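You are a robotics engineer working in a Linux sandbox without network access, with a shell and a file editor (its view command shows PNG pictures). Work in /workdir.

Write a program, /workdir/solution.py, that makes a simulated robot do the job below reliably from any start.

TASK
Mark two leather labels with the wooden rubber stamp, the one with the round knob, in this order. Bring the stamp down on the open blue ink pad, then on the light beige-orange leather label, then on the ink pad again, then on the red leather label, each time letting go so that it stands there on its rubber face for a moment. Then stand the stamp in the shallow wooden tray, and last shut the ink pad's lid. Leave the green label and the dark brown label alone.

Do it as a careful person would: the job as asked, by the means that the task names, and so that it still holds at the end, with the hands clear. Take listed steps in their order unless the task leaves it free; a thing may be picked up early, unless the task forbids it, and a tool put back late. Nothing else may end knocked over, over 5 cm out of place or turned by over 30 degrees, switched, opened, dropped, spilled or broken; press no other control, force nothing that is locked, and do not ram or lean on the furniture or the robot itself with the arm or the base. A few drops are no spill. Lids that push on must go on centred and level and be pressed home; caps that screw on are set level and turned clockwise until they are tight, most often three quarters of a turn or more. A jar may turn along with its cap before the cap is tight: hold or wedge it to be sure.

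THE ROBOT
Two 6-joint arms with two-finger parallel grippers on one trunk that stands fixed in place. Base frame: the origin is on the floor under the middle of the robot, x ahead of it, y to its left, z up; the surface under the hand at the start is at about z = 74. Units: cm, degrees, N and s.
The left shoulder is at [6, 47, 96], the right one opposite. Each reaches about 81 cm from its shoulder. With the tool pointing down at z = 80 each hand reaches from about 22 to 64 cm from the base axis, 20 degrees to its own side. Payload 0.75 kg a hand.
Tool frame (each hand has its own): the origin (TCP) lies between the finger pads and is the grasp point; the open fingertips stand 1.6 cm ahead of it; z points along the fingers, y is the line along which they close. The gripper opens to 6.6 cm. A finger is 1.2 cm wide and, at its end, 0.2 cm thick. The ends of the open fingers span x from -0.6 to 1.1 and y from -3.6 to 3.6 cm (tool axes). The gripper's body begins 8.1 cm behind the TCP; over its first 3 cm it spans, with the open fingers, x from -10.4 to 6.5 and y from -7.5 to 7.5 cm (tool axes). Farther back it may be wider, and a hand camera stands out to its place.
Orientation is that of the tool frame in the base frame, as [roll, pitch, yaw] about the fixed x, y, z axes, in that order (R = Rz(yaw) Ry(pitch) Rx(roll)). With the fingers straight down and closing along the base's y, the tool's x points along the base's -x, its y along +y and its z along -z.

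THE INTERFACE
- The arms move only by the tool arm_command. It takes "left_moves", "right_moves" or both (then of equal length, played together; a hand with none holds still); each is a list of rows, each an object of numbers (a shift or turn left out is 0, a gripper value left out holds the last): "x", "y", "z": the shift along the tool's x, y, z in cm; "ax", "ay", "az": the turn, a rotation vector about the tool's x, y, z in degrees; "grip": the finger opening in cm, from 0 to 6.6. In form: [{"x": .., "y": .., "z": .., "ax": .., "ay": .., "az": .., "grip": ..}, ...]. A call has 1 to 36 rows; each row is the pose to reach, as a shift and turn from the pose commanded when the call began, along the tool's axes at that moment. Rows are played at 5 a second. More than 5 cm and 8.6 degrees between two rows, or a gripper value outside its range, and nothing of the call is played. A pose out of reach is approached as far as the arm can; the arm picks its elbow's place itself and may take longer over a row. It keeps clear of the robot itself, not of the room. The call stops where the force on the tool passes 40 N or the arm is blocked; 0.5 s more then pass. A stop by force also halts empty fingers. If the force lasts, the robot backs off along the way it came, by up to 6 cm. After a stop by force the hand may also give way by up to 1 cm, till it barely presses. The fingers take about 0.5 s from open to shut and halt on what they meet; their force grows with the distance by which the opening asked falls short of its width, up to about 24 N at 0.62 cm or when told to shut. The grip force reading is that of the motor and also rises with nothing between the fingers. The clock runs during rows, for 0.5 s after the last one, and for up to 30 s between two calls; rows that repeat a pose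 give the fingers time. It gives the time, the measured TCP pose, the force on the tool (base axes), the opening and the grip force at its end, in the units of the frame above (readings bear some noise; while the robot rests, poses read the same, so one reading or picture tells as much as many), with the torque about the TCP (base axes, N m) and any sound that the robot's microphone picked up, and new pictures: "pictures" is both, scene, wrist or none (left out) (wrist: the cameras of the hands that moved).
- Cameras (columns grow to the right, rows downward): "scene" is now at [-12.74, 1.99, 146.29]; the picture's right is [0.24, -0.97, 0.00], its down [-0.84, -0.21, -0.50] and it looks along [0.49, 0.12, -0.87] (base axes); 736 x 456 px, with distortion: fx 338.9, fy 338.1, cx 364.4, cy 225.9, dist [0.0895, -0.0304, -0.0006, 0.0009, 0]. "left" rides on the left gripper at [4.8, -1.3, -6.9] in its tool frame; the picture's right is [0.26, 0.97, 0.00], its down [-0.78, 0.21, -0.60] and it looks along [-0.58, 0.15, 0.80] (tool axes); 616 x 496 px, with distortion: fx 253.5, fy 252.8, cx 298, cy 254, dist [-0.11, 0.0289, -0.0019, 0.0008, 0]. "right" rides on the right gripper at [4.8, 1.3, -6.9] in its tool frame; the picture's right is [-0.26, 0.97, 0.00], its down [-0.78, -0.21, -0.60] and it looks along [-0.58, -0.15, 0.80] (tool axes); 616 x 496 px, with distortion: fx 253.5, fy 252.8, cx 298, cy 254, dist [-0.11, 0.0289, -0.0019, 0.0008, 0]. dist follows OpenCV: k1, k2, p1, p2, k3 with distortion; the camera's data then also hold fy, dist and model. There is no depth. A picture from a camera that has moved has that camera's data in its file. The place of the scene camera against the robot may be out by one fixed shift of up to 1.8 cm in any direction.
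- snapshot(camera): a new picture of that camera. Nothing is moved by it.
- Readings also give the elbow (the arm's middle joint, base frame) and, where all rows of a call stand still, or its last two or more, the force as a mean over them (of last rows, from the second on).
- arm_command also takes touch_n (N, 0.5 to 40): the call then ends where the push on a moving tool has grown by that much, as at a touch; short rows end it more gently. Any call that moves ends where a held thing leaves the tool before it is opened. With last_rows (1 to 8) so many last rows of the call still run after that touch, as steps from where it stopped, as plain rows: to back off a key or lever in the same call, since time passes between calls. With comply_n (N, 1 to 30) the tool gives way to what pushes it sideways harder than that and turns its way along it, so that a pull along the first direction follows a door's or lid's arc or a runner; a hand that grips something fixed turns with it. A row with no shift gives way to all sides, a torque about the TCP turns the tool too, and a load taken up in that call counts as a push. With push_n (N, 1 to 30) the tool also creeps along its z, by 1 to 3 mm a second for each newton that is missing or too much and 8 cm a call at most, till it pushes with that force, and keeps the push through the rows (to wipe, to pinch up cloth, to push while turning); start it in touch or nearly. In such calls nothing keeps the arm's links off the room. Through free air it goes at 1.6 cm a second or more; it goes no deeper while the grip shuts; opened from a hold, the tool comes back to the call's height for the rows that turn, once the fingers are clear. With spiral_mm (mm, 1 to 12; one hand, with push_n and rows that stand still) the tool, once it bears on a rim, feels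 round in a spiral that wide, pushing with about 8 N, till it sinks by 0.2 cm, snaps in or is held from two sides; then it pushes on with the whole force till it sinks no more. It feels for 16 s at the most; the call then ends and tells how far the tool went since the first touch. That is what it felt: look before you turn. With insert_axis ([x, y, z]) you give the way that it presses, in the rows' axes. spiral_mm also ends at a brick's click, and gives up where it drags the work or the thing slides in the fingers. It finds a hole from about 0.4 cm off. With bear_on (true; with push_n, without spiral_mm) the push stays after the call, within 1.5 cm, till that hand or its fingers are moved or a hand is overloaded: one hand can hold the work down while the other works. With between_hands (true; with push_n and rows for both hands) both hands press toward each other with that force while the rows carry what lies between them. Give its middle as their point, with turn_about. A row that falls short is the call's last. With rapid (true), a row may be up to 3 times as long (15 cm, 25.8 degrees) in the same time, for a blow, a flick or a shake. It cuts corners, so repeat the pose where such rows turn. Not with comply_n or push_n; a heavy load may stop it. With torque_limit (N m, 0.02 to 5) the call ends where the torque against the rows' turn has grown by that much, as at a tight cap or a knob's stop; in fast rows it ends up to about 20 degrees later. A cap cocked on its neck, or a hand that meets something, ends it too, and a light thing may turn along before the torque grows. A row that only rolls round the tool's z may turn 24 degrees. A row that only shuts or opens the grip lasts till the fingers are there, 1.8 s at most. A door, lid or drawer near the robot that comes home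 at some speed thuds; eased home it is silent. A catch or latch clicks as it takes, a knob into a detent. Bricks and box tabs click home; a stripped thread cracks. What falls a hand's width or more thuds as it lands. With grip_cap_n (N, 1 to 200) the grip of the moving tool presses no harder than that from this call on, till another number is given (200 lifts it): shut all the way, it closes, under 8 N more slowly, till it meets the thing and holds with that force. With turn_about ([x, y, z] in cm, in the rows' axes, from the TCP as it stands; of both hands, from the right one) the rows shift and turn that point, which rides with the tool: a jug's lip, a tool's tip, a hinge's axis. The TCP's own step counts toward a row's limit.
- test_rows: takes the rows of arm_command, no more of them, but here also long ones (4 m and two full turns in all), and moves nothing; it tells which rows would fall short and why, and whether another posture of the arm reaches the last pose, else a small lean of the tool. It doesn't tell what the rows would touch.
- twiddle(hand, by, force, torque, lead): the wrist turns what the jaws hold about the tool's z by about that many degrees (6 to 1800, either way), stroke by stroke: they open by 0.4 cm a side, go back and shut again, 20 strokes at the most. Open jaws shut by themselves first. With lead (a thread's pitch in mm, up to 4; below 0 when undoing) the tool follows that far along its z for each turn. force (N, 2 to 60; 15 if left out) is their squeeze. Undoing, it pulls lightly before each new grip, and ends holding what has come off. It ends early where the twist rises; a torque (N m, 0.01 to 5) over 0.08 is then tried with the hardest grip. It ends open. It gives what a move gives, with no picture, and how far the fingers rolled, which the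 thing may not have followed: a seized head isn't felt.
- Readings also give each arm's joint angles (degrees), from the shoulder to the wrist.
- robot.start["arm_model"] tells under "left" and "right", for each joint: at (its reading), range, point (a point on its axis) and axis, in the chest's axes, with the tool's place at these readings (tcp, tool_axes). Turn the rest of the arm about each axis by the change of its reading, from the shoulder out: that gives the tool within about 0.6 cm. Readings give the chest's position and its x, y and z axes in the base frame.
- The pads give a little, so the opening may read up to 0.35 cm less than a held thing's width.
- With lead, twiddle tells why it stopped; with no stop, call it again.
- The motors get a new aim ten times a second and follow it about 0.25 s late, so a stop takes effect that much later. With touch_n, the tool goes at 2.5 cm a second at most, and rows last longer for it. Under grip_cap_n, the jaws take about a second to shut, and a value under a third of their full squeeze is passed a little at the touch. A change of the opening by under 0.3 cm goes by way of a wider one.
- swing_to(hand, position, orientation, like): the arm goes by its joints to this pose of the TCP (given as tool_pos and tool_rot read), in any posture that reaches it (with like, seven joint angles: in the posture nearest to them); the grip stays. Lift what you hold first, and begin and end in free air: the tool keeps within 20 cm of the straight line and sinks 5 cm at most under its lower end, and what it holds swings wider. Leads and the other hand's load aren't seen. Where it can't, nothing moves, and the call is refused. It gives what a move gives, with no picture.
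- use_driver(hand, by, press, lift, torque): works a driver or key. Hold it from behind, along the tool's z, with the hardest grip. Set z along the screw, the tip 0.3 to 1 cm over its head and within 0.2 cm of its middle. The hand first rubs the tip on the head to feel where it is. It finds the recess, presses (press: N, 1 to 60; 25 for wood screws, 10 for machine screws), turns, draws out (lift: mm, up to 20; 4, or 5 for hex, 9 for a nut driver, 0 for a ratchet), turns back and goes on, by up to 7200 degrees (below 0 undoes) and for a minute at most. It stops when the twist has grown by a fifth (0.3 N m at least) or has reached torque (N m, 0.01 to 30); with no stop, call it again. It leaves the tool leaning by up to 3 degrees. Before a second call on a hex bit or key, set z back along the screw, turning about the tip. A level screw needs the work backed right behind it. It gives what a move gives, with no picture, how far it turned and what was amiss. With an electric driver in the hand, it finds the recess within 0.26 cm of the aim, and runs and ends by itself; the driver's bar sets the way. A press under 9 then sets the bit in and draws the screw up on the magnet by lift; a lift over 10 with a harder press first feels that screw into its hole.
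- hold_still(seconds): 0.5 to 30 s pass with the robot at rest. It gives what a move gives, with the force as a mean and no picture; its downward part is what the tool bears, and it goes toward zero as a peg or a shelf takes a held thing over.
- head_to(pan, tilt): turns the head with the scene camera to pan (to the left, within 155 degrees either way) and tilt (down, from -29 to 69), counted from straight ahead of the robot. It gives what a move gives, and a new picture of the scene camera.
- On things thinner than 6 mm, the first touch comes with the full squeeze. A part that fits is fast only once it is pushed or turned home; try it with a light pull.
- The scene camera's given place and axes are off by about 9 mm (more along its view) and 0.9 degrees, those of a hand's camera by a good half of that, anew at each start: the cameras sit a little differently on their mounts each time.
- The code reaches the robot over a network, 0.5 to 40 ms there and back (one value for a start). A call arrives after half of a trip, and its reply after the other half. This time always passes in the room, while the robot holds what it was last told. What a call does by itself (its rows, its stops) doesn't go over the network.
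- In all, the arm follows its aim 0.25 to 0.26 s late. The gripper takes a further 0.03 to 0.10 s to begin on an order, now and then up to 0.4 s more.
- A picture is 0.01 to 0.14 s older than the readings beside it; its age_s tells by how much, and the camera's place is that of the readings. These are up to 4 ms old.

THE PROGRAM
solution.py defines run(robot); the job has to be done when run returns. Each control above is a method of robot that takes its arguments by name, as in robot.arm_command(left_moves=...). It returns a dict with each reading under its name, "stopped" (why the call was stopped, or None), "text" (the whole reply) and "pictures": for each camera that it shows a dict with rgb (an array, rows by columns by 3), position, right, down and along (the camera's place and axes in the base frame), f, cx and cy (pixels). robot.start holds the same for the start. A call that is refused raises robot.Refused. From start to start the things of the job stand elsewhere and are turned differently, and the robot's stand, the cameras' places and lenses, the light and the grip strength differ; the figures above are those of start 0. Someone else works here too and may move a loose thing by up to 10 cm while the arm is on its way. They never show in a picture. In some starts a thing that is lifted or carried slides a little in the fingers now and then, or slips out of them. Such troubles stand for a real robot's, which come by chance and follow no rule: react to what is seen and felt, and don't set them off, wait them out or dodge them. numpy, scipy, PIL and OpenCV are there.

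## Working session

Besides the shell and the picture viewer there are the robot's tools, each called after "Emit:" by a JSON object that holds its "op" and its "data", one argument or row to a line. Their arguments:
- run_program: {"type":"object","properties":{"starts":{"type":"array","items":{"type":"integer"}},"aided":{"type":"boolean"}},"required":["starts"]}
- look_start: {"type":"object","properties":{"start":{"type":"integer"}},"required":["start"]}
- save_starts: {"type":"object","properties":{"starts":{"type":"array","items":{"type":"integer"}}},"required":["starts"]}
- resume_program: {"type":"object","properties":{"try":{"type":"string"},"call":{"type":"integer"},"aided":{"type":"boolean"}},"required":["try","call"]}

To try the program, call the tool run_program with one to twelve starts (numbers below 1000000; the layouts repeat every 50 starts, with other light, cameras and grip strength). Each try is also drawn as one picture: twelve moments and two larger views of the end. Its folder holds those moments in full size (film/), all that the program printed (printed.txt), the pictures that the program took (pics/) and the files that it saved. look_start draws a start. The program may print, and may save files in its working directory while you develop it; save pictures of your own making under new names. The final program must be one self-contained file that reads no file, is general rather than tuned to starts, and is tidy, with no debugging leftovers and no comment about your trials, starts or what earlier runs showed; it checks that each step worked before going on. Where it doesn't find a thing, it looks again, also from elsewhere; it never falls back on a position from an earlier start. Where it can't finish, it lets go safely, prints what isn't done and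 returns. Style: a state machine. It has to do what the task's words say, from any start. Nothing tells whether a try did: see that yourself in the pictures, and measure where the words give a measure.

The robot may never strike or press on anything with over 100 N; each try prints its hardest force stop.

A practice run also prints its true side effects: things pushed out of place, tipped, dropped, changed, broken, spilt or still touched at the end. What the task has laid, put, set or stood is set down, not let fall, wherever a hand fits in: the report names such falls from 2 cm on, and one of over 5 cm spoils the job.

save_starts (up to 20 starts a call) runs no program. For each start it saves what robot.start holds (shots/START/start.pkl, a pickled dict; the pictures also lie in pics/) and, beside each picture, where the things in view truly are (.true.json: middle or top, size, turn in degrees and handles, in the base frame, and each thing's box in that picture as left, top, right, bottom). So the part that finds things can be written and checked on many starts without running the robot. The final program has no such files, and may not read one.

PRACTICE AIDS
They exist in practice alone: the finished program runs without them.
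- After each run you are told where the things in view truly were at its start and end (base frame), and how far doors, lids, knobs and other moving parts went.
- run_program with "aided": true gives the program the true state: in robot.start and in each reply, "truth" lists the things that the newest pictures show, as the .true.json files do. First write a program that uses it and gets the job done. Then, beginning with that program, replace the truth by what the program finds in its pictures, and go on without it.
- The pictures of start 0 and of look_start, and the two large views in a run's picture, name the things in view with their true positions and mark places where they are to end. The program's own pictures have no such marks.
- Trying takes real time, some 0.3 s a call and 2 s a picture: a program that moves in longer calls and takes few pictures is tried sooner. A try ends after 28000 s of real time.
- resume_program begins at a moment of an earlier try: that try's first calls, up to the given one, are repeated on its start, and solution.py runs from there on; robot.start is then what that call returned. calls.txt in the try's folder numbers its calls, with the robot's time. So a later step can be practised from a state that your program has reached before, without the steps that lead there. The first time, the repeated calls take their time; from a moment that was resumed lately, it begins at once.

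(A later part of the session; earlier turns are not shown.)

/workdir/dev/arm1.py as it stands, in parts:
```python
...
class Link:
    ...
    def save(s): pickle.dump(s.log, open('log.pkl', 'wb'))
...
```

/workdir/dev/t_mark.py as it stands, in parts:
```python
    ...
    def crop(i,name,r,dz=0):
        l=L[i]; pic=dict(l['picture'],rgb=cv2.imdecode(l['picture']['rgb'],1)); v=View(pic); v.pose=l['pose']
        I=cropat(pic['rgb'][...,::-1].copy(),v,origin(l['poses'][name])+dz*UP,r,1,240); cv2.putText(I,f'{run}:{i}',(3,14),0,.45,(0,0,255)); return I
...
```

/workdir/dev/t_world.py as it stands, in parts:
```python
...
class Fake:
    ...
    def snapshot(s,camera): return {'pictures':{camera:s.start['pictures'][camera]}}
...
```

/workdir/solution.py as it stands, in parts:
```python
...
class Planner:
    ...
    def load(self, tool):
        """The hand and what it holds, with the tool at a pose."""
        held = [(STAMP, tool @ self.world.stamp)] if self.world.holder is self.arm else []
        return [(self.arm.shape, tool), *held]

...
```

View /workdir/view/a.png

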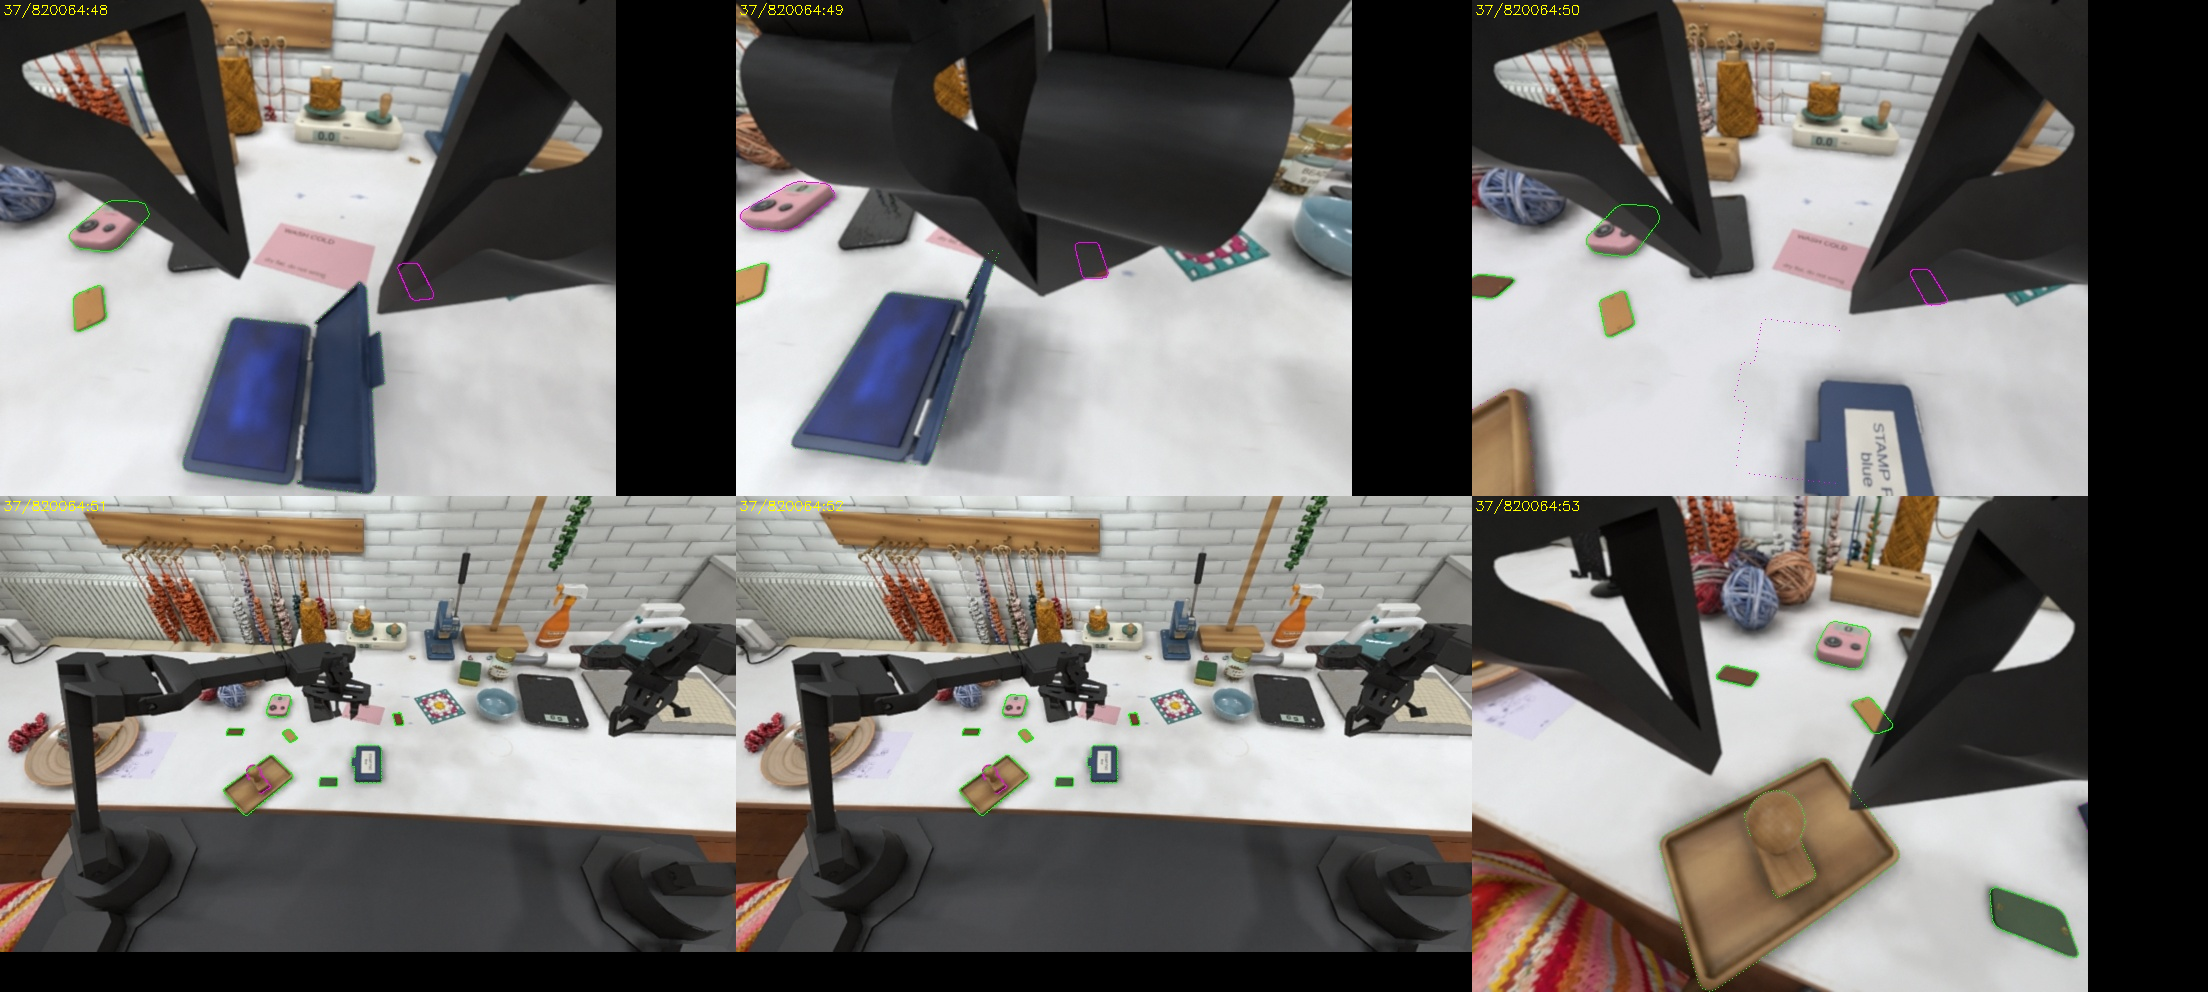

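View /workdir/runs/037_start820064/film.png

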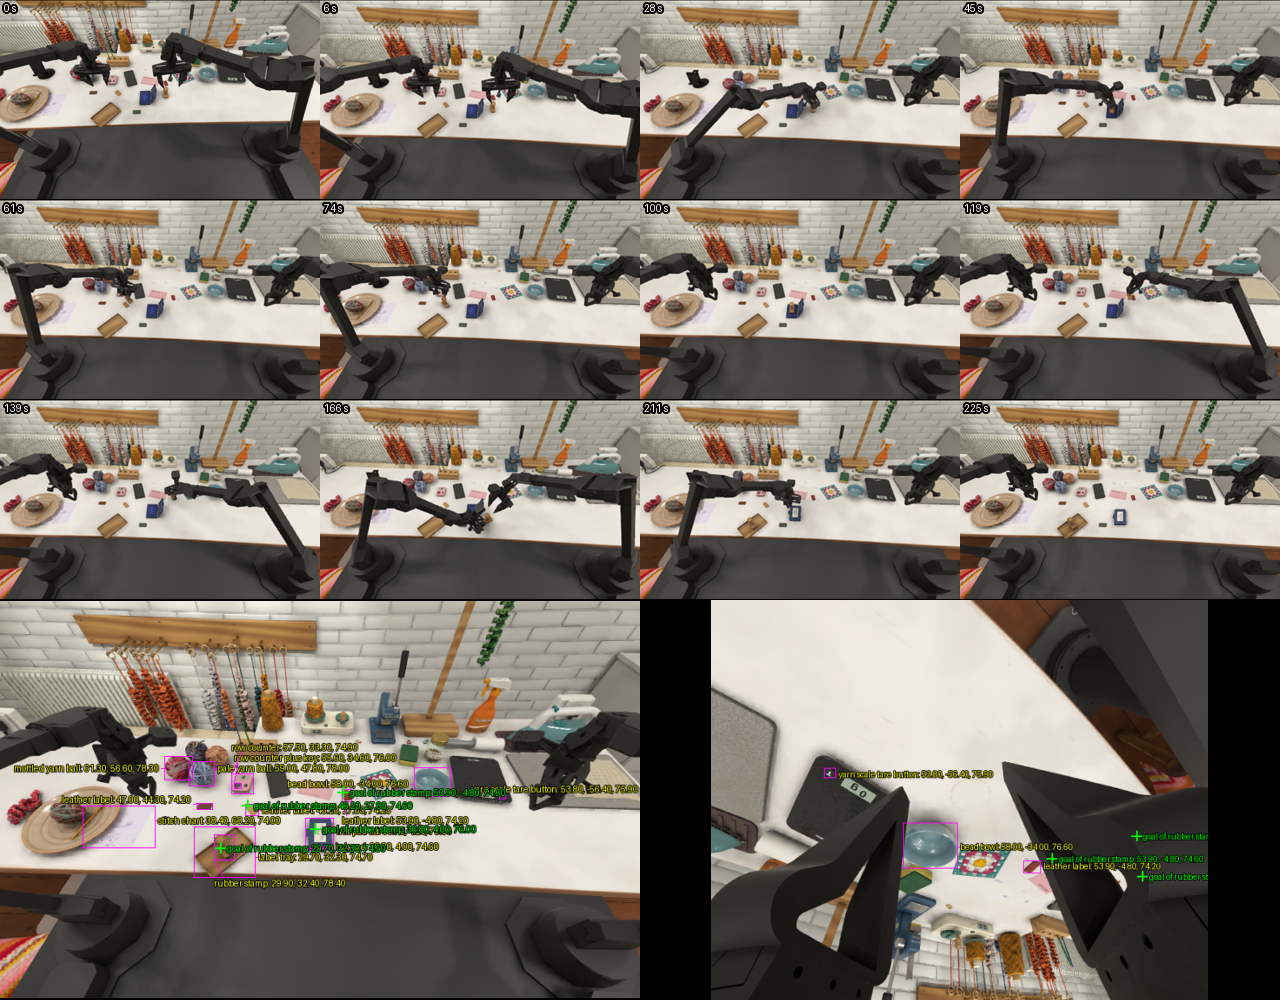

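```bash
cd /workdir && python - <<'E'
from PIL import Image
import glob
ims=[]
for r in ('820064','820028'):
    fs=sorted(glob.glob(f'runs/037_start{r}/film/*.png'))[-3:]
    print(fs)
    for f in fs:
        im=Image.open(f).convert('RGB'); w,h=im.size; print(w,h)
        ims.append(im.crop((int(w*.25),int(h*.3),int(w*.75),int(h*.8))).resize((736,456),Image.LANCZOS))
M=Image.new('RGB',(736*3,456*2))
for i,im in enumerate(ims): M.paste(im,((i%3)*736,(i//3)*456))
M.save('view/a.png')
E
for r in runs/0*_start*/trace.txt; do :; done; for n in 26 27 28 29 30 32 33 36; do python sm.py $n 2>/dev/null | grep jump | cut -c1-200 | sed "s/^/$n /"; done
```

```text
['runs/037_start820064/film/09_166s.png', 'runs/037_start820064/film/10_211s.png', 'runs/037_start820064/film/11_225s.png']
640 400
640 400
640 400
['runs/037_start820028/film/09_163s.png', 'runs/037_start820028/film/10_193s.png', 'runs/037_start820028/film/11_210s.png']
640 400
640 400
640 400
26 300010 | p 0.3 y1, b 0.1 y0, p 0.1 y-0, r 0.2 y-0, t 0.7 y-19   47:slide 1.8 57:tra jump 39.2  stopped 196 stopped in row 1 (left hand): the force on the tool pa  stopped 211 stopped in row 1 (left ha
```

View /workdir/view/a.png

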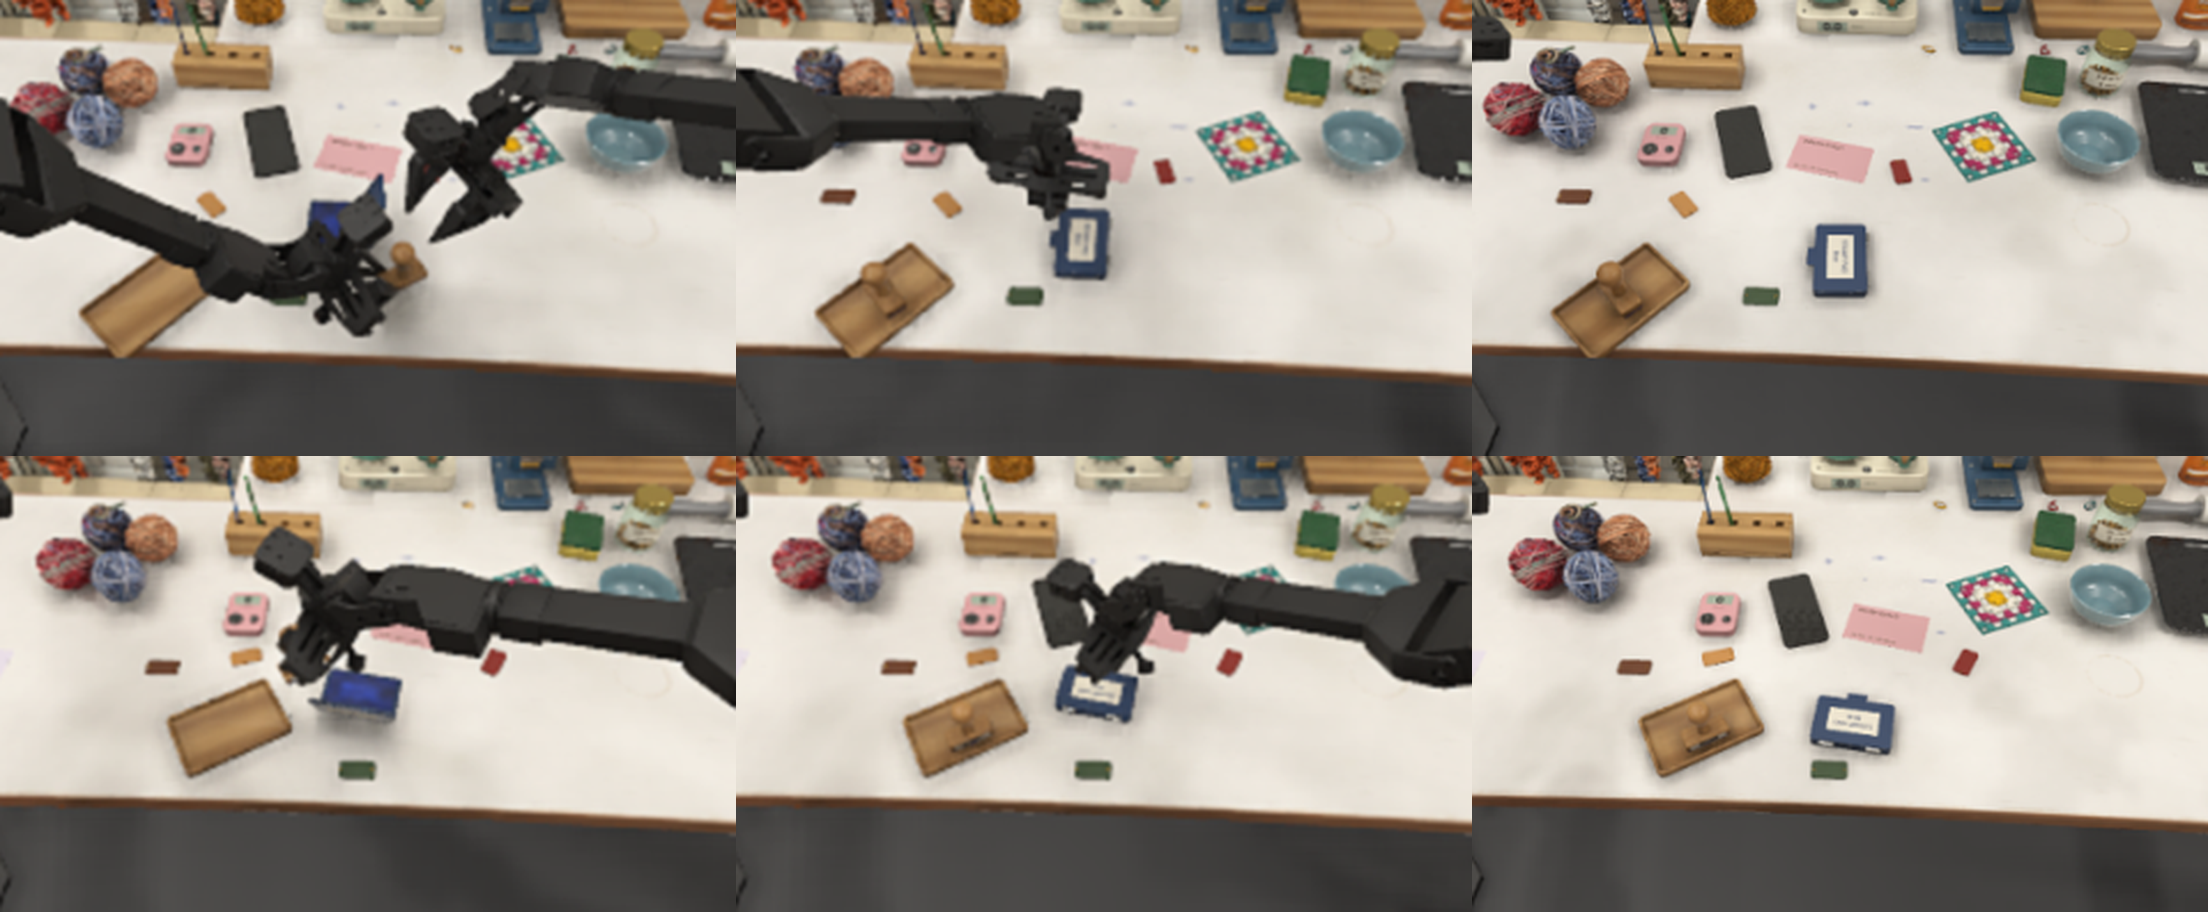

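```bash
cd /workdir && for n in $(seq 1 37); do python sm.py $n 2>/dev/null | grep jump | sed -E 's/\|[^|]*y-?[0-9]+ //' | cut -c1-160 | sed "s/^/$n /"; done; grep -n "def shut_lid" -A95 src/80_job.py; grep -n "def lid_stroke" -A50 src/70_plan.py
```

```text
9 7  thuds 0 16:bei jump 35.2
10 0 | HO  37:pad jump 2.0 40:bei jump 4.9 43:slide 0.6 45:bei jump 1.8  193 left hand out of reach, approached as far as the arm can: row 
10 27 | HO  44:pad jump 2.5 44:red jump 3.9 48:pad jump 2.0 48:red jump 2.9
11 16 | HO  32:red jump 1.5 45:red jump 1.7  102 right hand out of reach, approached as far as the arm can: row
14 101   9:red jump 3.3
16 113   29:held unseen 33:red jump 2.1 34:held unseen 35:slide 2.7  102 right hand out of reach, approached as far as the arm can: row
16 115   42:red jump 1.6 42:row jump 1.6 48:row jump 1.7
16 116 |    17:bei jump 1.8 17:pad jump 2.0 17:gre jump 3.3 18:bei jump 1.8 18:pad jump 2.1 18:gre jump 3.3
17 125 | HO  31:red jump 4.0
18 154   37:tra jump 5.5 39:tra jump 5.4
18 157   35:tra jump 9.4 38:tra jump 9.4
18 164 | HO  14:bei jump 4.0 16:bei jump 4.0 49:slide 0.9 50:slide 0.7
18 166 | HO  8:pad jump 7.3 10:pad jump 7.3
19 159   42:pad jump 4.5 46:pad jump 4.4
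19 171   44:pad jump 8.1 45:pad jump 8.1
19 186  thuds 0 44:pad jump 8.1
20 170 |   thuds 0 16:slide 0.8 20:pad jump 2.6 23:slide 0.7 26:pad jump 1.7 35:pad jump 1.5 38:held unseen  stopped 37 stopped in row 15 (right hand): the force o
22 200 | HO  48:pad jump 7.6
25 71024   39:bei jump 3.0 42:bei jump 2.2
26 300010   47:slide 1.8 57:tra jump 39.2  stopped 196 stopped in row 1 (left hand): the force on the tool pa  stopped 211 stopped in row 1 (left hand): the force 
37 820028   43:pad jump 6.0
37 820064 | HO  51:pad jump 7.2  136 left hand out of reach, approached as far as the arm can: row 
195:    def shut_lid(self):
196-        """Push the lid over from behind."""
197-        world = self.world
198-        self.arm, stroke = self._best_arm(Planner.lid_stroke)
199-        if stroke.tools is None:
200-            self._find("pad")
201-            raise Setback("no hand can get behind the lid")
202-        arm, planned = self.arm, world.pose("pad")
203-        self._clear_the_way()
204-        self._travel(arm, shifted(planned @ stroke.tools[len(stroke.tools) // 2], 7 * UP))
205-        if not self._find("pad") or has_moved(planned, world.pose("pad")):
206-            return State.SURVEY
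207-        arm.grip(0.0)
208-        self._travel(arm, shifted(world.pose("pad") @ stroke.tools[0], 6 * UP))
209-        world.look(arm.side, {"pad"})
210-        if has_moved(planned, world.pose("pad")):
211-            return State.SURVEY
212-        first, *rest = world.pose("pad") @ stroke.tools
213-        arm.settle(first)
214-        arm.trace(rest)
215-        world.lid_angle = 0
216-        arm.glide(shifted(backed_off(arm.pose), 4 * UP), stride=2.0)
217-        arm.grip(AJAR)
218-        return State.CHECK_LID
219-
220-    def check_lid(self):
221-        """See that the lid is shut."""
222-        if not any(self.world.measure_lid(camera) for camera in self._viewpoints()):
223-            return State.GIVE_UP
224-        if self.world.lid_angle:
225-            raise Setback("the lid is not shut")
226-        print("The ink pad's lid is shut.")
227-        return State.CHECK_TRAY
228-
229-    def check_tray(self):
230-        """See from close by that the stamp still stands in the tray, and take the hands clear."""
231-        self.world.look("scene", {"stamp"})
232-        self._face_stamp("tray")
233-        if not self._find("stamp") or not self._stamp_on("tray"):
234-            self.step = STEPS.index("tray")
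235-            raise Setback("the stamp no longer stands in the tray")
236-        self._park(*self.arms.values())
237-        print("The job is done.")
238-        return State.DONE
239-
240-    def recover(self):
241-        """Get the working hand free, and find out what became of the stamp."""
242-        world = self.world
243-        self.link.call("hold_still", seconds=1.0)
244-        dropped = world.holder and world.holder.opening < 1.0
245-        if dropped:
246-            self._let_go(world.holder)
247-        low = origin(self.arm.pose)[2] < TABLE_Z + 12
248-        if world.holder is self.arm:
249-            self.arm.glide(shifted(self.arm.pose, 1.5 * low * UP))
250-        elif world.holder or low:
251-            self._let_go(self.arm)
252-        if world.holder:
253-            self.arm = world.holder
254-            self._park(self.planner.other)
255-            self._check_hold()
256-        elif dropped:
257-            self._sees("stamp")
258-        else:
259-            world.look(self.arm.side, {"stamp"})
260-        return State.SURVEY
261-
262-    def give_up(self):
263-        """Let go safely, and tell what is left to do."""
264-        self.arm = self.world.holder or self.arm
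265-        for put_down in (self.put_aside, self._put_down_here):
266-            with suppress(Setback):
267-                if self.world.holder:
268-                    put_down()
269-        for arm in self.arms.values():
270-            with suppress(Setback):
271-                self._park(arm)
272-        left = [f"standing the stamp {place_words(name)}" for name in STEPS[self.step:]]
273-        print("Not done:", ", ".join([*left, "seeing the ink pad's lid shut"]))
274-        return State.DONE
275-
276-    # Moving
277-
278-    def _travel(self, arm, tool):
279-        planner, goal = Planner(self.world, arm), arm.solve(tool)
280-        for _ in range(2):
281-            with suppress(FellShort):  # as it may where the wrist passes through straight
282-                arm.follow(planner.route(goal))
283-                return
284-        arm.follow(planner.route(goal))
285-
286-    def _park(self, *arms):
287-        for arm in arms:
288-            rest = make_pose([33, 46 * arm.outward, 98], tool_rotation(-50 * arm.outward, 0))
289-            if distance(arm.pose, rest) > 4:
290-                self._travel(arm, rest)
260:    def lid_stroke(self):
261-        """Tool poses, in the pad's axes, that push the lid over along its arc with shut fingers."""
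262-        world = self.world
263-        angles = np.arange(world.lid_angle + 22, 25 if world.lid_angle > 50 else -6, -5.5)
264-        spokes = rot_x(-angles) @ -LEFTWARD
265-        spokes[:, 2] = np.sin(np.radians(np.minimum(angles, LID_OPEN + 5)))  # the way up to the lid is level
266-        slopes = rot_x(-np.minimum(angles, 90))
267-        arc = HINGE + LID_LENGTH * spokes + slopes @ [0, 2.1, 1.0]
268-        places, headings, tilts = grid([0, -3.5, 3.5], range(0, 360, 10), TILTS).T
269-        tips = make_pose(arc + places[:, None, None] * AHEAD, tool_rotation(headings, tilts)[:, None])
270-        strokes = world.pose("pad") @ tips @ make_pose([-0.3, 0, -1.5])
271-        costs = strain(self.arm.solve(strokes), slack=6).max(axis=1) + (tilts / 25) ** 2 + np.abs(places)
272-        hand, rest = hand_shape(0.0), extents([(ROBOT_BASE, np.eye(4)), *world.things("pad")])
273-
274-        def surcharge(index):
275-            stroke = strokes[index]
276-            return (crowding(gap([(hand, stroke[0]), (hand, shifted(stroke[0], HOVER * UP))], self.fixtures))
277-                    + crowding(gap([(hand, tool) for tool in stroke[::4]], rest)))
278-
279-        best, cost = cheapest(costs, surcharge)
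280-        return Stroke(cost, best and inv(world.pose("pad")) @ strokes[best])
281-
282-
```

```bash
cd /workdir && cat build.sh; ls dev; cat dev/wrap*.py | head -120
```

```text
#!/bin/bash
# build.sh [final | fault "kind,kind" SEED]
cd /workdir; cat src/*.py > solution.py; [ "$1" = final ] || cat dev/wrap.py >> solution.py
if [ "$1" = fault ]; then echo "KINDS='$2'.split(','); SEED=${3:-0}" >> solution.py; cat dev/fault.py >> solution.py; fi
python -m py_compile solution.py && wc -l solution.py
arm1.py
base0.py
c_seek.py
ed.py
errmodel.py
fault.py
jointba.py
kin0.py
load.py
mkplaces.py
par.json
places.pkl
places2.pkl
replay.py
rerun.py
s_false2.py
sg_10_0.pkl
sg_10_27.pkl
sg_10_33.pkl
sg_8_13.pkl
sg_9_1.pkl
sg_9_3.pkl
sg_9_4.pkl
shapeba.py
shapefit.py
shapes_par.py
sightings.py
stampba.py
stampviews.py
stands.py
t_blk.py
t_column.py
t_counter.py
t_cover.py
t_crop.py
t_dev.py
t_drift.py
t_edge.py
t_false.py
t_false2.py
t_feas.py
t_first.py
t_gap.py
t_heldlean.py
t_lidmap.py
t_lidpush.py
t_lying.py
t_mark.py
t_moved.py
t_near.py
t_path.py
t_plan.py
t_radial.py
t_ranges.py
t_regrasp.py
t_relax.py
t_release.py
t_rise.py
t_route.py
t_same.py
t_seek.py
t_sing.py
t_tray.py
t_tray2.py
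t_tray3.py
t_tray4.py
t_true.py
t_white.py
t_world.py
wrap.py


# ---- development logging (not part of the final program) ----
import pickle, traceback, copy as _cp, time as _time
np.set_printoptions(precision=2, suppress=True, linewidth=220)
_LOG = []; _LOOKS = []; _T = open('trace.txt', 'w')
def _p(*a): print(*a, file=_T, flush=True)
_call = Link.call
def _call2(self, control, **kw):
    r = _call(self, control, **kw); _LOG.append((control, kw, r))
    for l in r['text'].split('\n'):
        if 'heard' in l or 'reach' in l: _p('     !!', len(_LOG), l[:300])
    if r.get('stopped'): _p('     !! stopped', len(_LOG), r['stopped'])
    return r
Link.call = _call2
_look = World.look
def _look2(self, camera, wanted=()):
    before = _cp.deepcopy(dict(filter=(self.filter.state, self.filter.covariance), known=self.known, lid_angle=self.lid_angle, stamp=self.stamp))
    self._notes = []
    seen = _look(self, camera, wanted); r = _LOG[-1][2]; v = self.views[camera]
    rd = {k: x for k, x in self.link.readings.items() if k not in ('pictures', 'truth')}
    _LOOKS.append(dict(call=len(_LOG), camera=camera, wanted=set(wanted), before=before, holder=self.holder and self.holder.side, picture=r['pictures'][camera], readings=rd, truth=r.get('truth'), seen=seen, pose=v.pose, error=self.filter.value(camera), poses={n: self.pose(n) for n in self.known}))
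    line = f"  look {len(_LOOKS)-1} c{len(_LOG)} {camera} {' '.join(self._notes)} err {self.filter.value(camera)[-6:].round(1)}"
    if 'stamp' in seen and camera != 'scene':
        h = inv(self.arms[camera].pose) @ self.pose('stamp'); line += f" knob {apply(h, KNOB)} lean {lean(self.pose('stamp')[:3,2]):.1f} z {self.pose('stamp')[2,3]:.2f}"
    st = [t for t in r.get('truth') or [] if t['name'] == 'rubber stamp']
    if st and 'stamp' in self.known: line += f" | true {st[0]['centre']} tilt {st[0]['tilt']} d {apply(self.pose('stamp'), KNOB) - st[0]['handles'][0]}"
    _p(line)
    I = np.clip(v.image[..., ::-1] * 220, 0, 255).astype(np.uint8).copy()
    for n in self.known:
        for q in v.outline(self.shape(n), self.pose(n), 200)[1]:
            if np.abs(q).max() < 5000: cv2.circle(I, tuple(np.round(q).astype(int)), 0, (0, 255, 0) if n in seen else (255, 0, 255), -1)
    cv2.imwrite(f'look{len(_LOOKS)-1:02d}.jpg', I if camera == 'scene' else I[::-1, ::-1])
    return seen
World.look = _look2
def _note(fn, tag):
    def g(self, camera, name, *a, **k):
        m = fn(self, camera, name, *a, **k)
        if m.visible > .25 or tag: self._notes.append(f"{tag}{name[:2]}{m.visible*9.9:.0f}/{m.support*100:.0f}")
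        return m
    return g
World._track = _note(World._track, ''); World._seek = _note(World._seek, 'S:')
def _state(name):
    fn = getattr(Job, name)
    def g(self):
        _p(f"{name.upper()} step {self.step} c{len(_LOG)} t{self.link.readings['time_s']} {self.arm.side} q {self.arm.joints.round(0)} w {self.arm.opening}")
        try: return fn(self)
        except Setback as e: _p('  SETBACK', e); raise
    setattr(Job, name, g)
for _s in State:
    if _s is not State.DONE: _state(_s.name.lower())
_follow = Arm.follow
def _follow2(self, path, in_touch=False):
    _follow(self, path, in_touch); d = difference(self.pose, self.forward(path[-1]))
    _p(f"    move c{len(_LOG)} {self.side} n{len(path)} to {origin(self.pose).round(1)} miss {d[:3]} {norm(d[3:]):.1f} dq {(self.joints - path[-1]).round(1)} F {self.link.readings[self.side + '_force']}")
Arm.follow = _follow2
_on = Job._stamp_on
def _on2(self, name, **a):
    r = _on(self, name, **a)
    if 'stamp' in self.world.known:
        s = inv(self.world.pose(name)) @ self.world.pose('stamp'); line = f"  on {name} {r} {origin(s)} yaw {wrap(bearing(s[:,0]),180):.0f} lean {lean(s[:3,2]):.1f}"
        st = [t for t in _LOOKS[-1]['truth'] or [] if t['name'] == 'rubber stamp']
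        if st:
            c = [t for l in _LOOKS[::-1] for t in l['truth'] if t['name'] in ('leather label', 'ink pad', 'label tray') and 'centre' in t and norm(np.subtract(t['centre'], st[0]['centre'])[:2]) < 4.5]
            if c: line += f" | TRUE {np.subtract(st[0]['centre'], c[0]['centre'])[:2]} foot {st[0]['foot_top_z'][0]} yaw {wrap(st[0]['yaw'] - c[0]['yaw'], 180)} tilt {st[0]['tilt']}"
        _p(line)
    return r
Job._stamp_on = _on2
def run(robot):
    t0 = _time.time()
    try: Job(robot).run()
    except Exception: print(traceback.format_exc()[-400:]); _p(traceback.format_exc())
    finally:
        print('looks', len(_LOOKS), 'calls', len(_LOG), 'real', round(_time.time() - t0))
        for l in _LOOKS: l['picture'] = dict(l['picture'], rgb=cv2.imencode('.png', l['picture']['rgb'])[1])
        pickle.dump(dict(looks=_LOOKS, calls=[(c, k, {a: b for a, b in r.items() if a != 'pictures'}) for c, k, r in _LOG]), open('log.pkl', 'wb'))
_lower = Arm.lower
def _lower2(self, pose, **k):
    n = len(_LOG); _lower(self, pose, **k); P = np.array([r[self.side + '_tool_pos'] for _, _, r in _LOG[n:]])
    _p(f"    lower dz {(P[:,2]-P[0,2]).round(2)} Fz {[r[self.side + '_force'][2] for _, _, r in _LOG[n:]]} end {difference(self.pose, pose)[:3]}")
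Arm.lower = _lower2
```

```bash
cd /workdir && python - <<'E'
import pickle
L=pickle.load(open('runs/037_start820064/log.pkl','rb'))
C=L['calls']
for i in range(173,179):
    c,k,r=C[i]
    print(i+1,c,{a:(len(b) if isinstance(b,list) else b) for a,b in k.items()},r['time_s'],r['left_tool_pos'],r['left_tool_rot'])
calls=[(C[i][0],{a:([{x:round(float(y),4) for x,y in row.items()} for row in b] if isinstance(b,list) else b) for a,b in C[i][1].items()}) for i in (175,176,177)]
src='CALLS=%r\n'%(calls,)+'''
def show(robot, tag):
    r = robot.snapshot(camera="scene")
    for t in r.get("truth", []):
        if "ink pad" in t["name"]:
            print(tag, r.get("time_s"), r.get("left_tool_pos"), {k: v for k, v in t.items() if k in ("name", "centre", "yaw", "tilt")})
def run(robot):
    show(robot, "before")
    for i, (c, k) in enumerate(CALLS):
        r = getattr(robot, c)(**k)
        print(r["time_s"], r["left_tool_pos"], [l for l in r["text"].split("\\n") if "heard" in l])
        show(robot, i)
    robot.hold_still(seconds=2)
    show(robot, "end")
'''
open('solution.py','w').write(src)
E
```

```text
174 arm_command {'left_moves': 6} 205.8 [41.51, -1.4, 81.61] [180.0, 10.1, 169.1]
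175 arm_command {'left_moves': 1} 206.5 [41.48, -1.56, 81.59] [-179.8, 9.7, 169.1]
176 arm_command {'left_moves': 20} 211.1 [41.61, 10.67, 80.2] [-179.9, 10.1, 169.4]
177 arm_command {'left_moves': 6} 212.8 [40.85, 10.7, 90.76] [-179.9, 10.2, 169.6]
178 arm_command {'left_moves': 3} 214.4 [40.85, 10.7, 90.84] [-179.9, 10.3, 169.6]Traceback (most recent call last):
  File "<stdin>", line 6, in <module>
KeyError: 'time_s'
```

Emit:
{"op": "resume_program", "data": {
  "try": "037_start820064",
  "call": 175,
  "aided": true
}}

```text
start 820064: the program ran to its end; ended at 333 s after 39 calls; force stops 0; side effects: none; picture: runs/038_start820064/film.png
truly, at the start (base frame, cm): rubber stamp middle [43.7, -4.1, 77.9], turned 4.0 degrees; ink pad middle [41.4, 9.4, 74.6], turned -180.0 degrees; leather label middle [46.2, 27.8, 74.2], turned -138.0 degrees; leather label middle [53.9, -4.8, 74.2], turned -168.0 degrees; label tray top [29.7, 32.3, 74.5], turned 139.0 degrees; ink pad lid middle [41.4, 3.7, 78.7], turned to 115.0 degrees (shut 0.0, open 115.0); label tray middle [29.7, 32.3, 74.7], turned 139.0 degrees; leather label middle [31.0, 14.3, 74.2], turned -90.0 degrees; row counter clear key middle [55.6, 31.6, 76.0], slid to -0.0 (shut 0.0, open 0.2); leather label middle [47.0, 44.3, 74.2], turned -90.0 degrees; row counter plus key middle [55.6, 34.6, 76.0], slid to -0.0 (shut 0.0, open 0.2); row counter middle [57.5, 33.3, 74.9], turned -90.0 degrees; mobile phone middle [59.5, 20.8, 74.4], turned -73.0 degrees; pale yarn ball middle [59.0, 47.8, 78.0], turned -90.0 degrees; care card middle [56.5, 6.3, 74.0], turned -103.0 degrees; pale yarn ball middle [68.4, 45.0, 78.0], turned -90.0 degrees
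truly, at the end (base frame, cm): rubber stamp middle [29.7, 32.3, 78.4], turned 45.0 degrees; ink pad middle [41.4, 9.5, 74.6], turned -179.0 degrees; leather label middle [46.2, 27.8, 74.2], turned -138.0 degrees; leather label middle [53.9, -4.8, 74.2], turned -168.0 degrees; label tray top [29.8, 32.2, 74.5], turned 139.0 degrees; ink pad lid middle [41.5, 6.8, 79.1], turned to 70.1 degrees (shut 0.0, open 115.0); leather label middle [47.0, 44.3, 74.2], turned -90.0 degrees; label tray middle [29.8, 32.2, 74.7], turned 139.0 degrees; yarn scale tare button middle [53.8, -56.4, 75.9], slid to -0.0 (shut 0.0, open 0.2); pale yarn ball middle [59.0, 47.8, 78.0], turned -90.0 degrees; stitch chart middle [38.4, 68.2, 74.0], its own corners [[30.5, 75.5, 74.0], [30.6, 60.9, 74.0], [46.4, 61.0, 74.0], [46.3, 75.6, 74.0]], 100% lying open; row counter plus key middle [55.6, 34.6, 76.0], slid to -0.0 (shut 0.0, open 0.2); bead bowl middle [58.0, -34.0, 76.6], turned -90.0 degrees; mottled yarn ball middle [61.3, 56.6, 78.3], turned -90.0 degrees; row counter middle [57.5, 33.3, 74.9], turned -90.0 degrees; yarn scale middle [63.0, -52.0, 74.9], turned -97.0 degrees
truly, parts that move: ink pad lid turns from 0 (shut) to 115 (open) degrees: 115 at the start, 70.1 to 115 on the way, 70.1 at the end; row counter clear key slides from 0 (shut) to 2 (open) mm: -0 at the start, -0 to -0 on the way, -0 at the end; row counter plus key slides from 0 (shut) to 2 (open) mm: -0 at the start, -0 to -0 on the way, -0 at the end; yarn scale tare button slides from 0 (shut) to 2 (open) mm: -0 at the start, -0 to -0 on the way, -0 at the end
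The pad was not found.
Not done: standing the stamp on the pad, standing the stamp on the beige label, standing the stamp on the pad, standing the stamp on the red label, standing the stamp in the tray, seeing the ink pad's lid shut
looks 16 calls 39 real 268
```

```bash
cd /workdir && cat > dev/mkprobe.py <<'E'
import pickle
L=pickle.load(open('runs/037_start820064/log.pkl','rb'))
C=L['calls']
calls=[(C[i][0],{a:([{x:round(float(y),4) for x,y in row.items()} for row in b] if isinstance(b,list) else b) for a,b in C[i][1].items()}) for i in (175,176,177)]
src='CALLS=%r\n'%(calls,)+'''
def show(robot, tag):
    r = robot.snapshot(camera="scene")
    for t in r.get("truth") or []:
        if "ink pad" in t["name"]:
            print(tag, {k: v for k, v in t.items() if k in ("name", "centre", "yaw", "tilt", "angle", "turn")})
def run(robot):
    show(robot, "before")
    for i, (c, k) in enumerate(CALLS):
        r = getattr(robot, c)(**k)
        print(r["time_s"], r["left_tool_pos"], [l for l in r["text"].split("\\n") if "heard" in l])
        show(robot, i)
    robot.hold_still(seconds=2)
    show(robot, "end")
'''
open('solution.py','w').write(src)
E
python dev/mkprobe.py && python -m py_compile solution.py && cut -c1-200 solution.py
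```

```text
CALLS=[('arm_command', {'left_moves': [{'x': -0.7412, 'y': 0.5793, 'z': -2.1224, 'ax': 1.1222, 'ay': -1.7724, 'az': -0.1803}, {'x': -0.6195, 'y': 1.1823, 'z': -2.1282, 'ax': 1.1281, 'ay': -1.767, 'az'

def show(robot, tag):
    r = robot.snapshot(camera="scene")
    for t in r.get("truth") or []:
        if "ink pad" in t["name"]:
            print(tag, {k: v for k, v in t.items() if k in ("name", "centre", "yaw", "tilt", "angle", "turn")})
def run(robot):
    show(robot, "before")
    for i, (c, k) in enumerate(CALLS):
        r = getattr(robot, c)(**k)
        print(r["time_s"], r["left_tool_pos"], [l for l in r["text"].split("\n") if "heard" in l])
        show(robot, i)
    robot.hold_still(seconds=2)
    show(robot, "end")
```

Emit:
{"op": "resume_program", "data": {
  "try": "037_start820064",
  "call": 175,
  "aided": true
}}

```text
start 820064: the program ran to its end; ended at 215 s after 9 calls; force stops 0; side effects: ink pad was pushed out of place; picture: runs/039_start820064/film.png
truly, at the start (base frame, cm): rubber stamp middle [43.7, -4.1, 77.9], turned 4.0 degrees; ink pad middle [41.4, 9.4, 74.6], turned -180.0 degrees; leather label middle [46.2, 27.8, 74.2], turned -138.0 degrees; leather label middle [53.9, -4.8, 74.2], turned -168.0 degrees; label tray top [29.7, 32.3, 74.5], turned 139.0 degrees; ink pad lid middle [41.4, 3.7, 78.7], turned to 115.0 degrees (shut 0.0, open 115.0); label tray middle [29.7, 32.3, 74.7], turned 139.0 degrees; leather label middle [31.0, 14.3, 74.2], turned -90.0 degrees; row counter clear key middle [55.6, 31.6, 76.0], slid to -0.0 (shut 0.0, open 0.2); leather label middle [47.0, 44.3, 74.2], turned -90.0 degrees; row counter plus key middle [55.6, 34.6, 76.0], slid to -0.0 (shut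 0.0, open 0.2); row counter middle [57.5, 33.3, 74.9], turned -90.0 degrees; mobile phone middle [59.5, 20.8, 74.4], turned -73.0 degrees; pale yarn ball middle [59.0, 47.8, 78.0], turned -90.0 degrees; care card middle [56.5, 6.3, 74.0], turned -103.0 degrees; pale yarn ball middle [68.4, 45.0, 78.0], turned -90.0 degrees
truly, at the end (base frame, cm): rubber stamp middle [29.7, 32.3, 78.4], turned 45.0 degrees; ink pad middle [36.8, 4.0, 74.6], turned -179.0 degrees; leather label middle [46.2, 27.8, 74.2], turned -138.0 degrees; leather label middle [53.9, -4.8, 74.2], turned -168.0 degrees; label tray top [29.8, 32.2, 74.5], turned 139.0 degrees; ink pad lid middle [36.7, 4.2, 75.5], turned to -0.0 degrees (shut 0.0, open 115.0); leather label middle [31.0, 14.3, 74.2], turned -90.0 degrees; care card middle [56.5, 6.3, 74.0], turned -103.0 degrees; mobile phone middle [59.5, 20.8, 74.4], turned -73.0 degrees; label tray middle [29.8, 32.2, 74.7], turned 139.0 degrees; row counter clear key middle [55.6, 31.6, 76.0], slid to -0.0 (shut 0.0, open 0.2); row counter plus key middle [55.6, 34.6, 76.0], slid to -0.0 (shut 0.0, open 0.2); yarn scale tare button middle [53.8, -56.4, 75.9], slid to -0.0 (shut 0.0, open 0.2); row counter middle [57.5, 33.3, 74.9], turned -90.0 degrees; bead bowl middle [58.0, -34.0, 76.6], turned -90.0 degrees; leather label middle [47.0, 44.3, 74.2], turned -90.0 degrees
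truly, parts that move: ink pad lid turns from 0 (shut) to 115 (open) degrees: 115 at the start, -0 to 115 on the way, -0 at the end; row counter clear key slides from 0 (shut) to 2 (open) mm: -0 at the start, -0 to -0 on the way, -0 at the end; row counter plus key slides from 0 (shut) to 2 (open) mm: -0 at the start, -0 to -0 on the way, -0 at the end; yarn scale tare button slides from 0 (shut) to 2 (open) mm: -0 at the start, -0 to -0 on the way, -0 at the end
before {'name': 'ink pad', 'centre': [41.4, 9.4, 74.6], 'yaw': -180.0, 'tilt': 0}
before {'name': 'ink pad lid', 'centre': [41.5, 3.7, 78.7]}
209.7 [41.64, 10.56, 80.38] ['heard: thud']
0 {'name': 'ink pad', 'centre': [39.3, 6.9, 74.7], 'yaw': -180.0, 'tilt': 0}
0 {'name': 'ink pad lid', 'centre': [39.3, 7.1, 75.5]}
211.4 [40.88, 10.72, 90.74] []
1 {'name': 'ink pad', 'centre': [36.8, 4.0, 74.6], 'yaw': -179.0, 'tilt': 0}
1 {'name': 'ink pad lid', 'centre': [36.7, 4.2, 75.5]}
212.8 [40.82, 10.66, 90.88] []
2 {'name': 'ink pad', 'centre': [36.8, 4.0, 74.6], 'yaw': -179.0, 'tilt': 0}
2 {'name': 'ink pad lid', 'centre': [36.7, 4.2, 75.5]}
end {'name': 'ink pad', 'centre': [36.8, 4.0, 74.6], 'yaw': -179.0, 'tilt': 0}
end {'name': 'ink pad lid', 'centre': [36.7, 4.2, 75.5]}
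```

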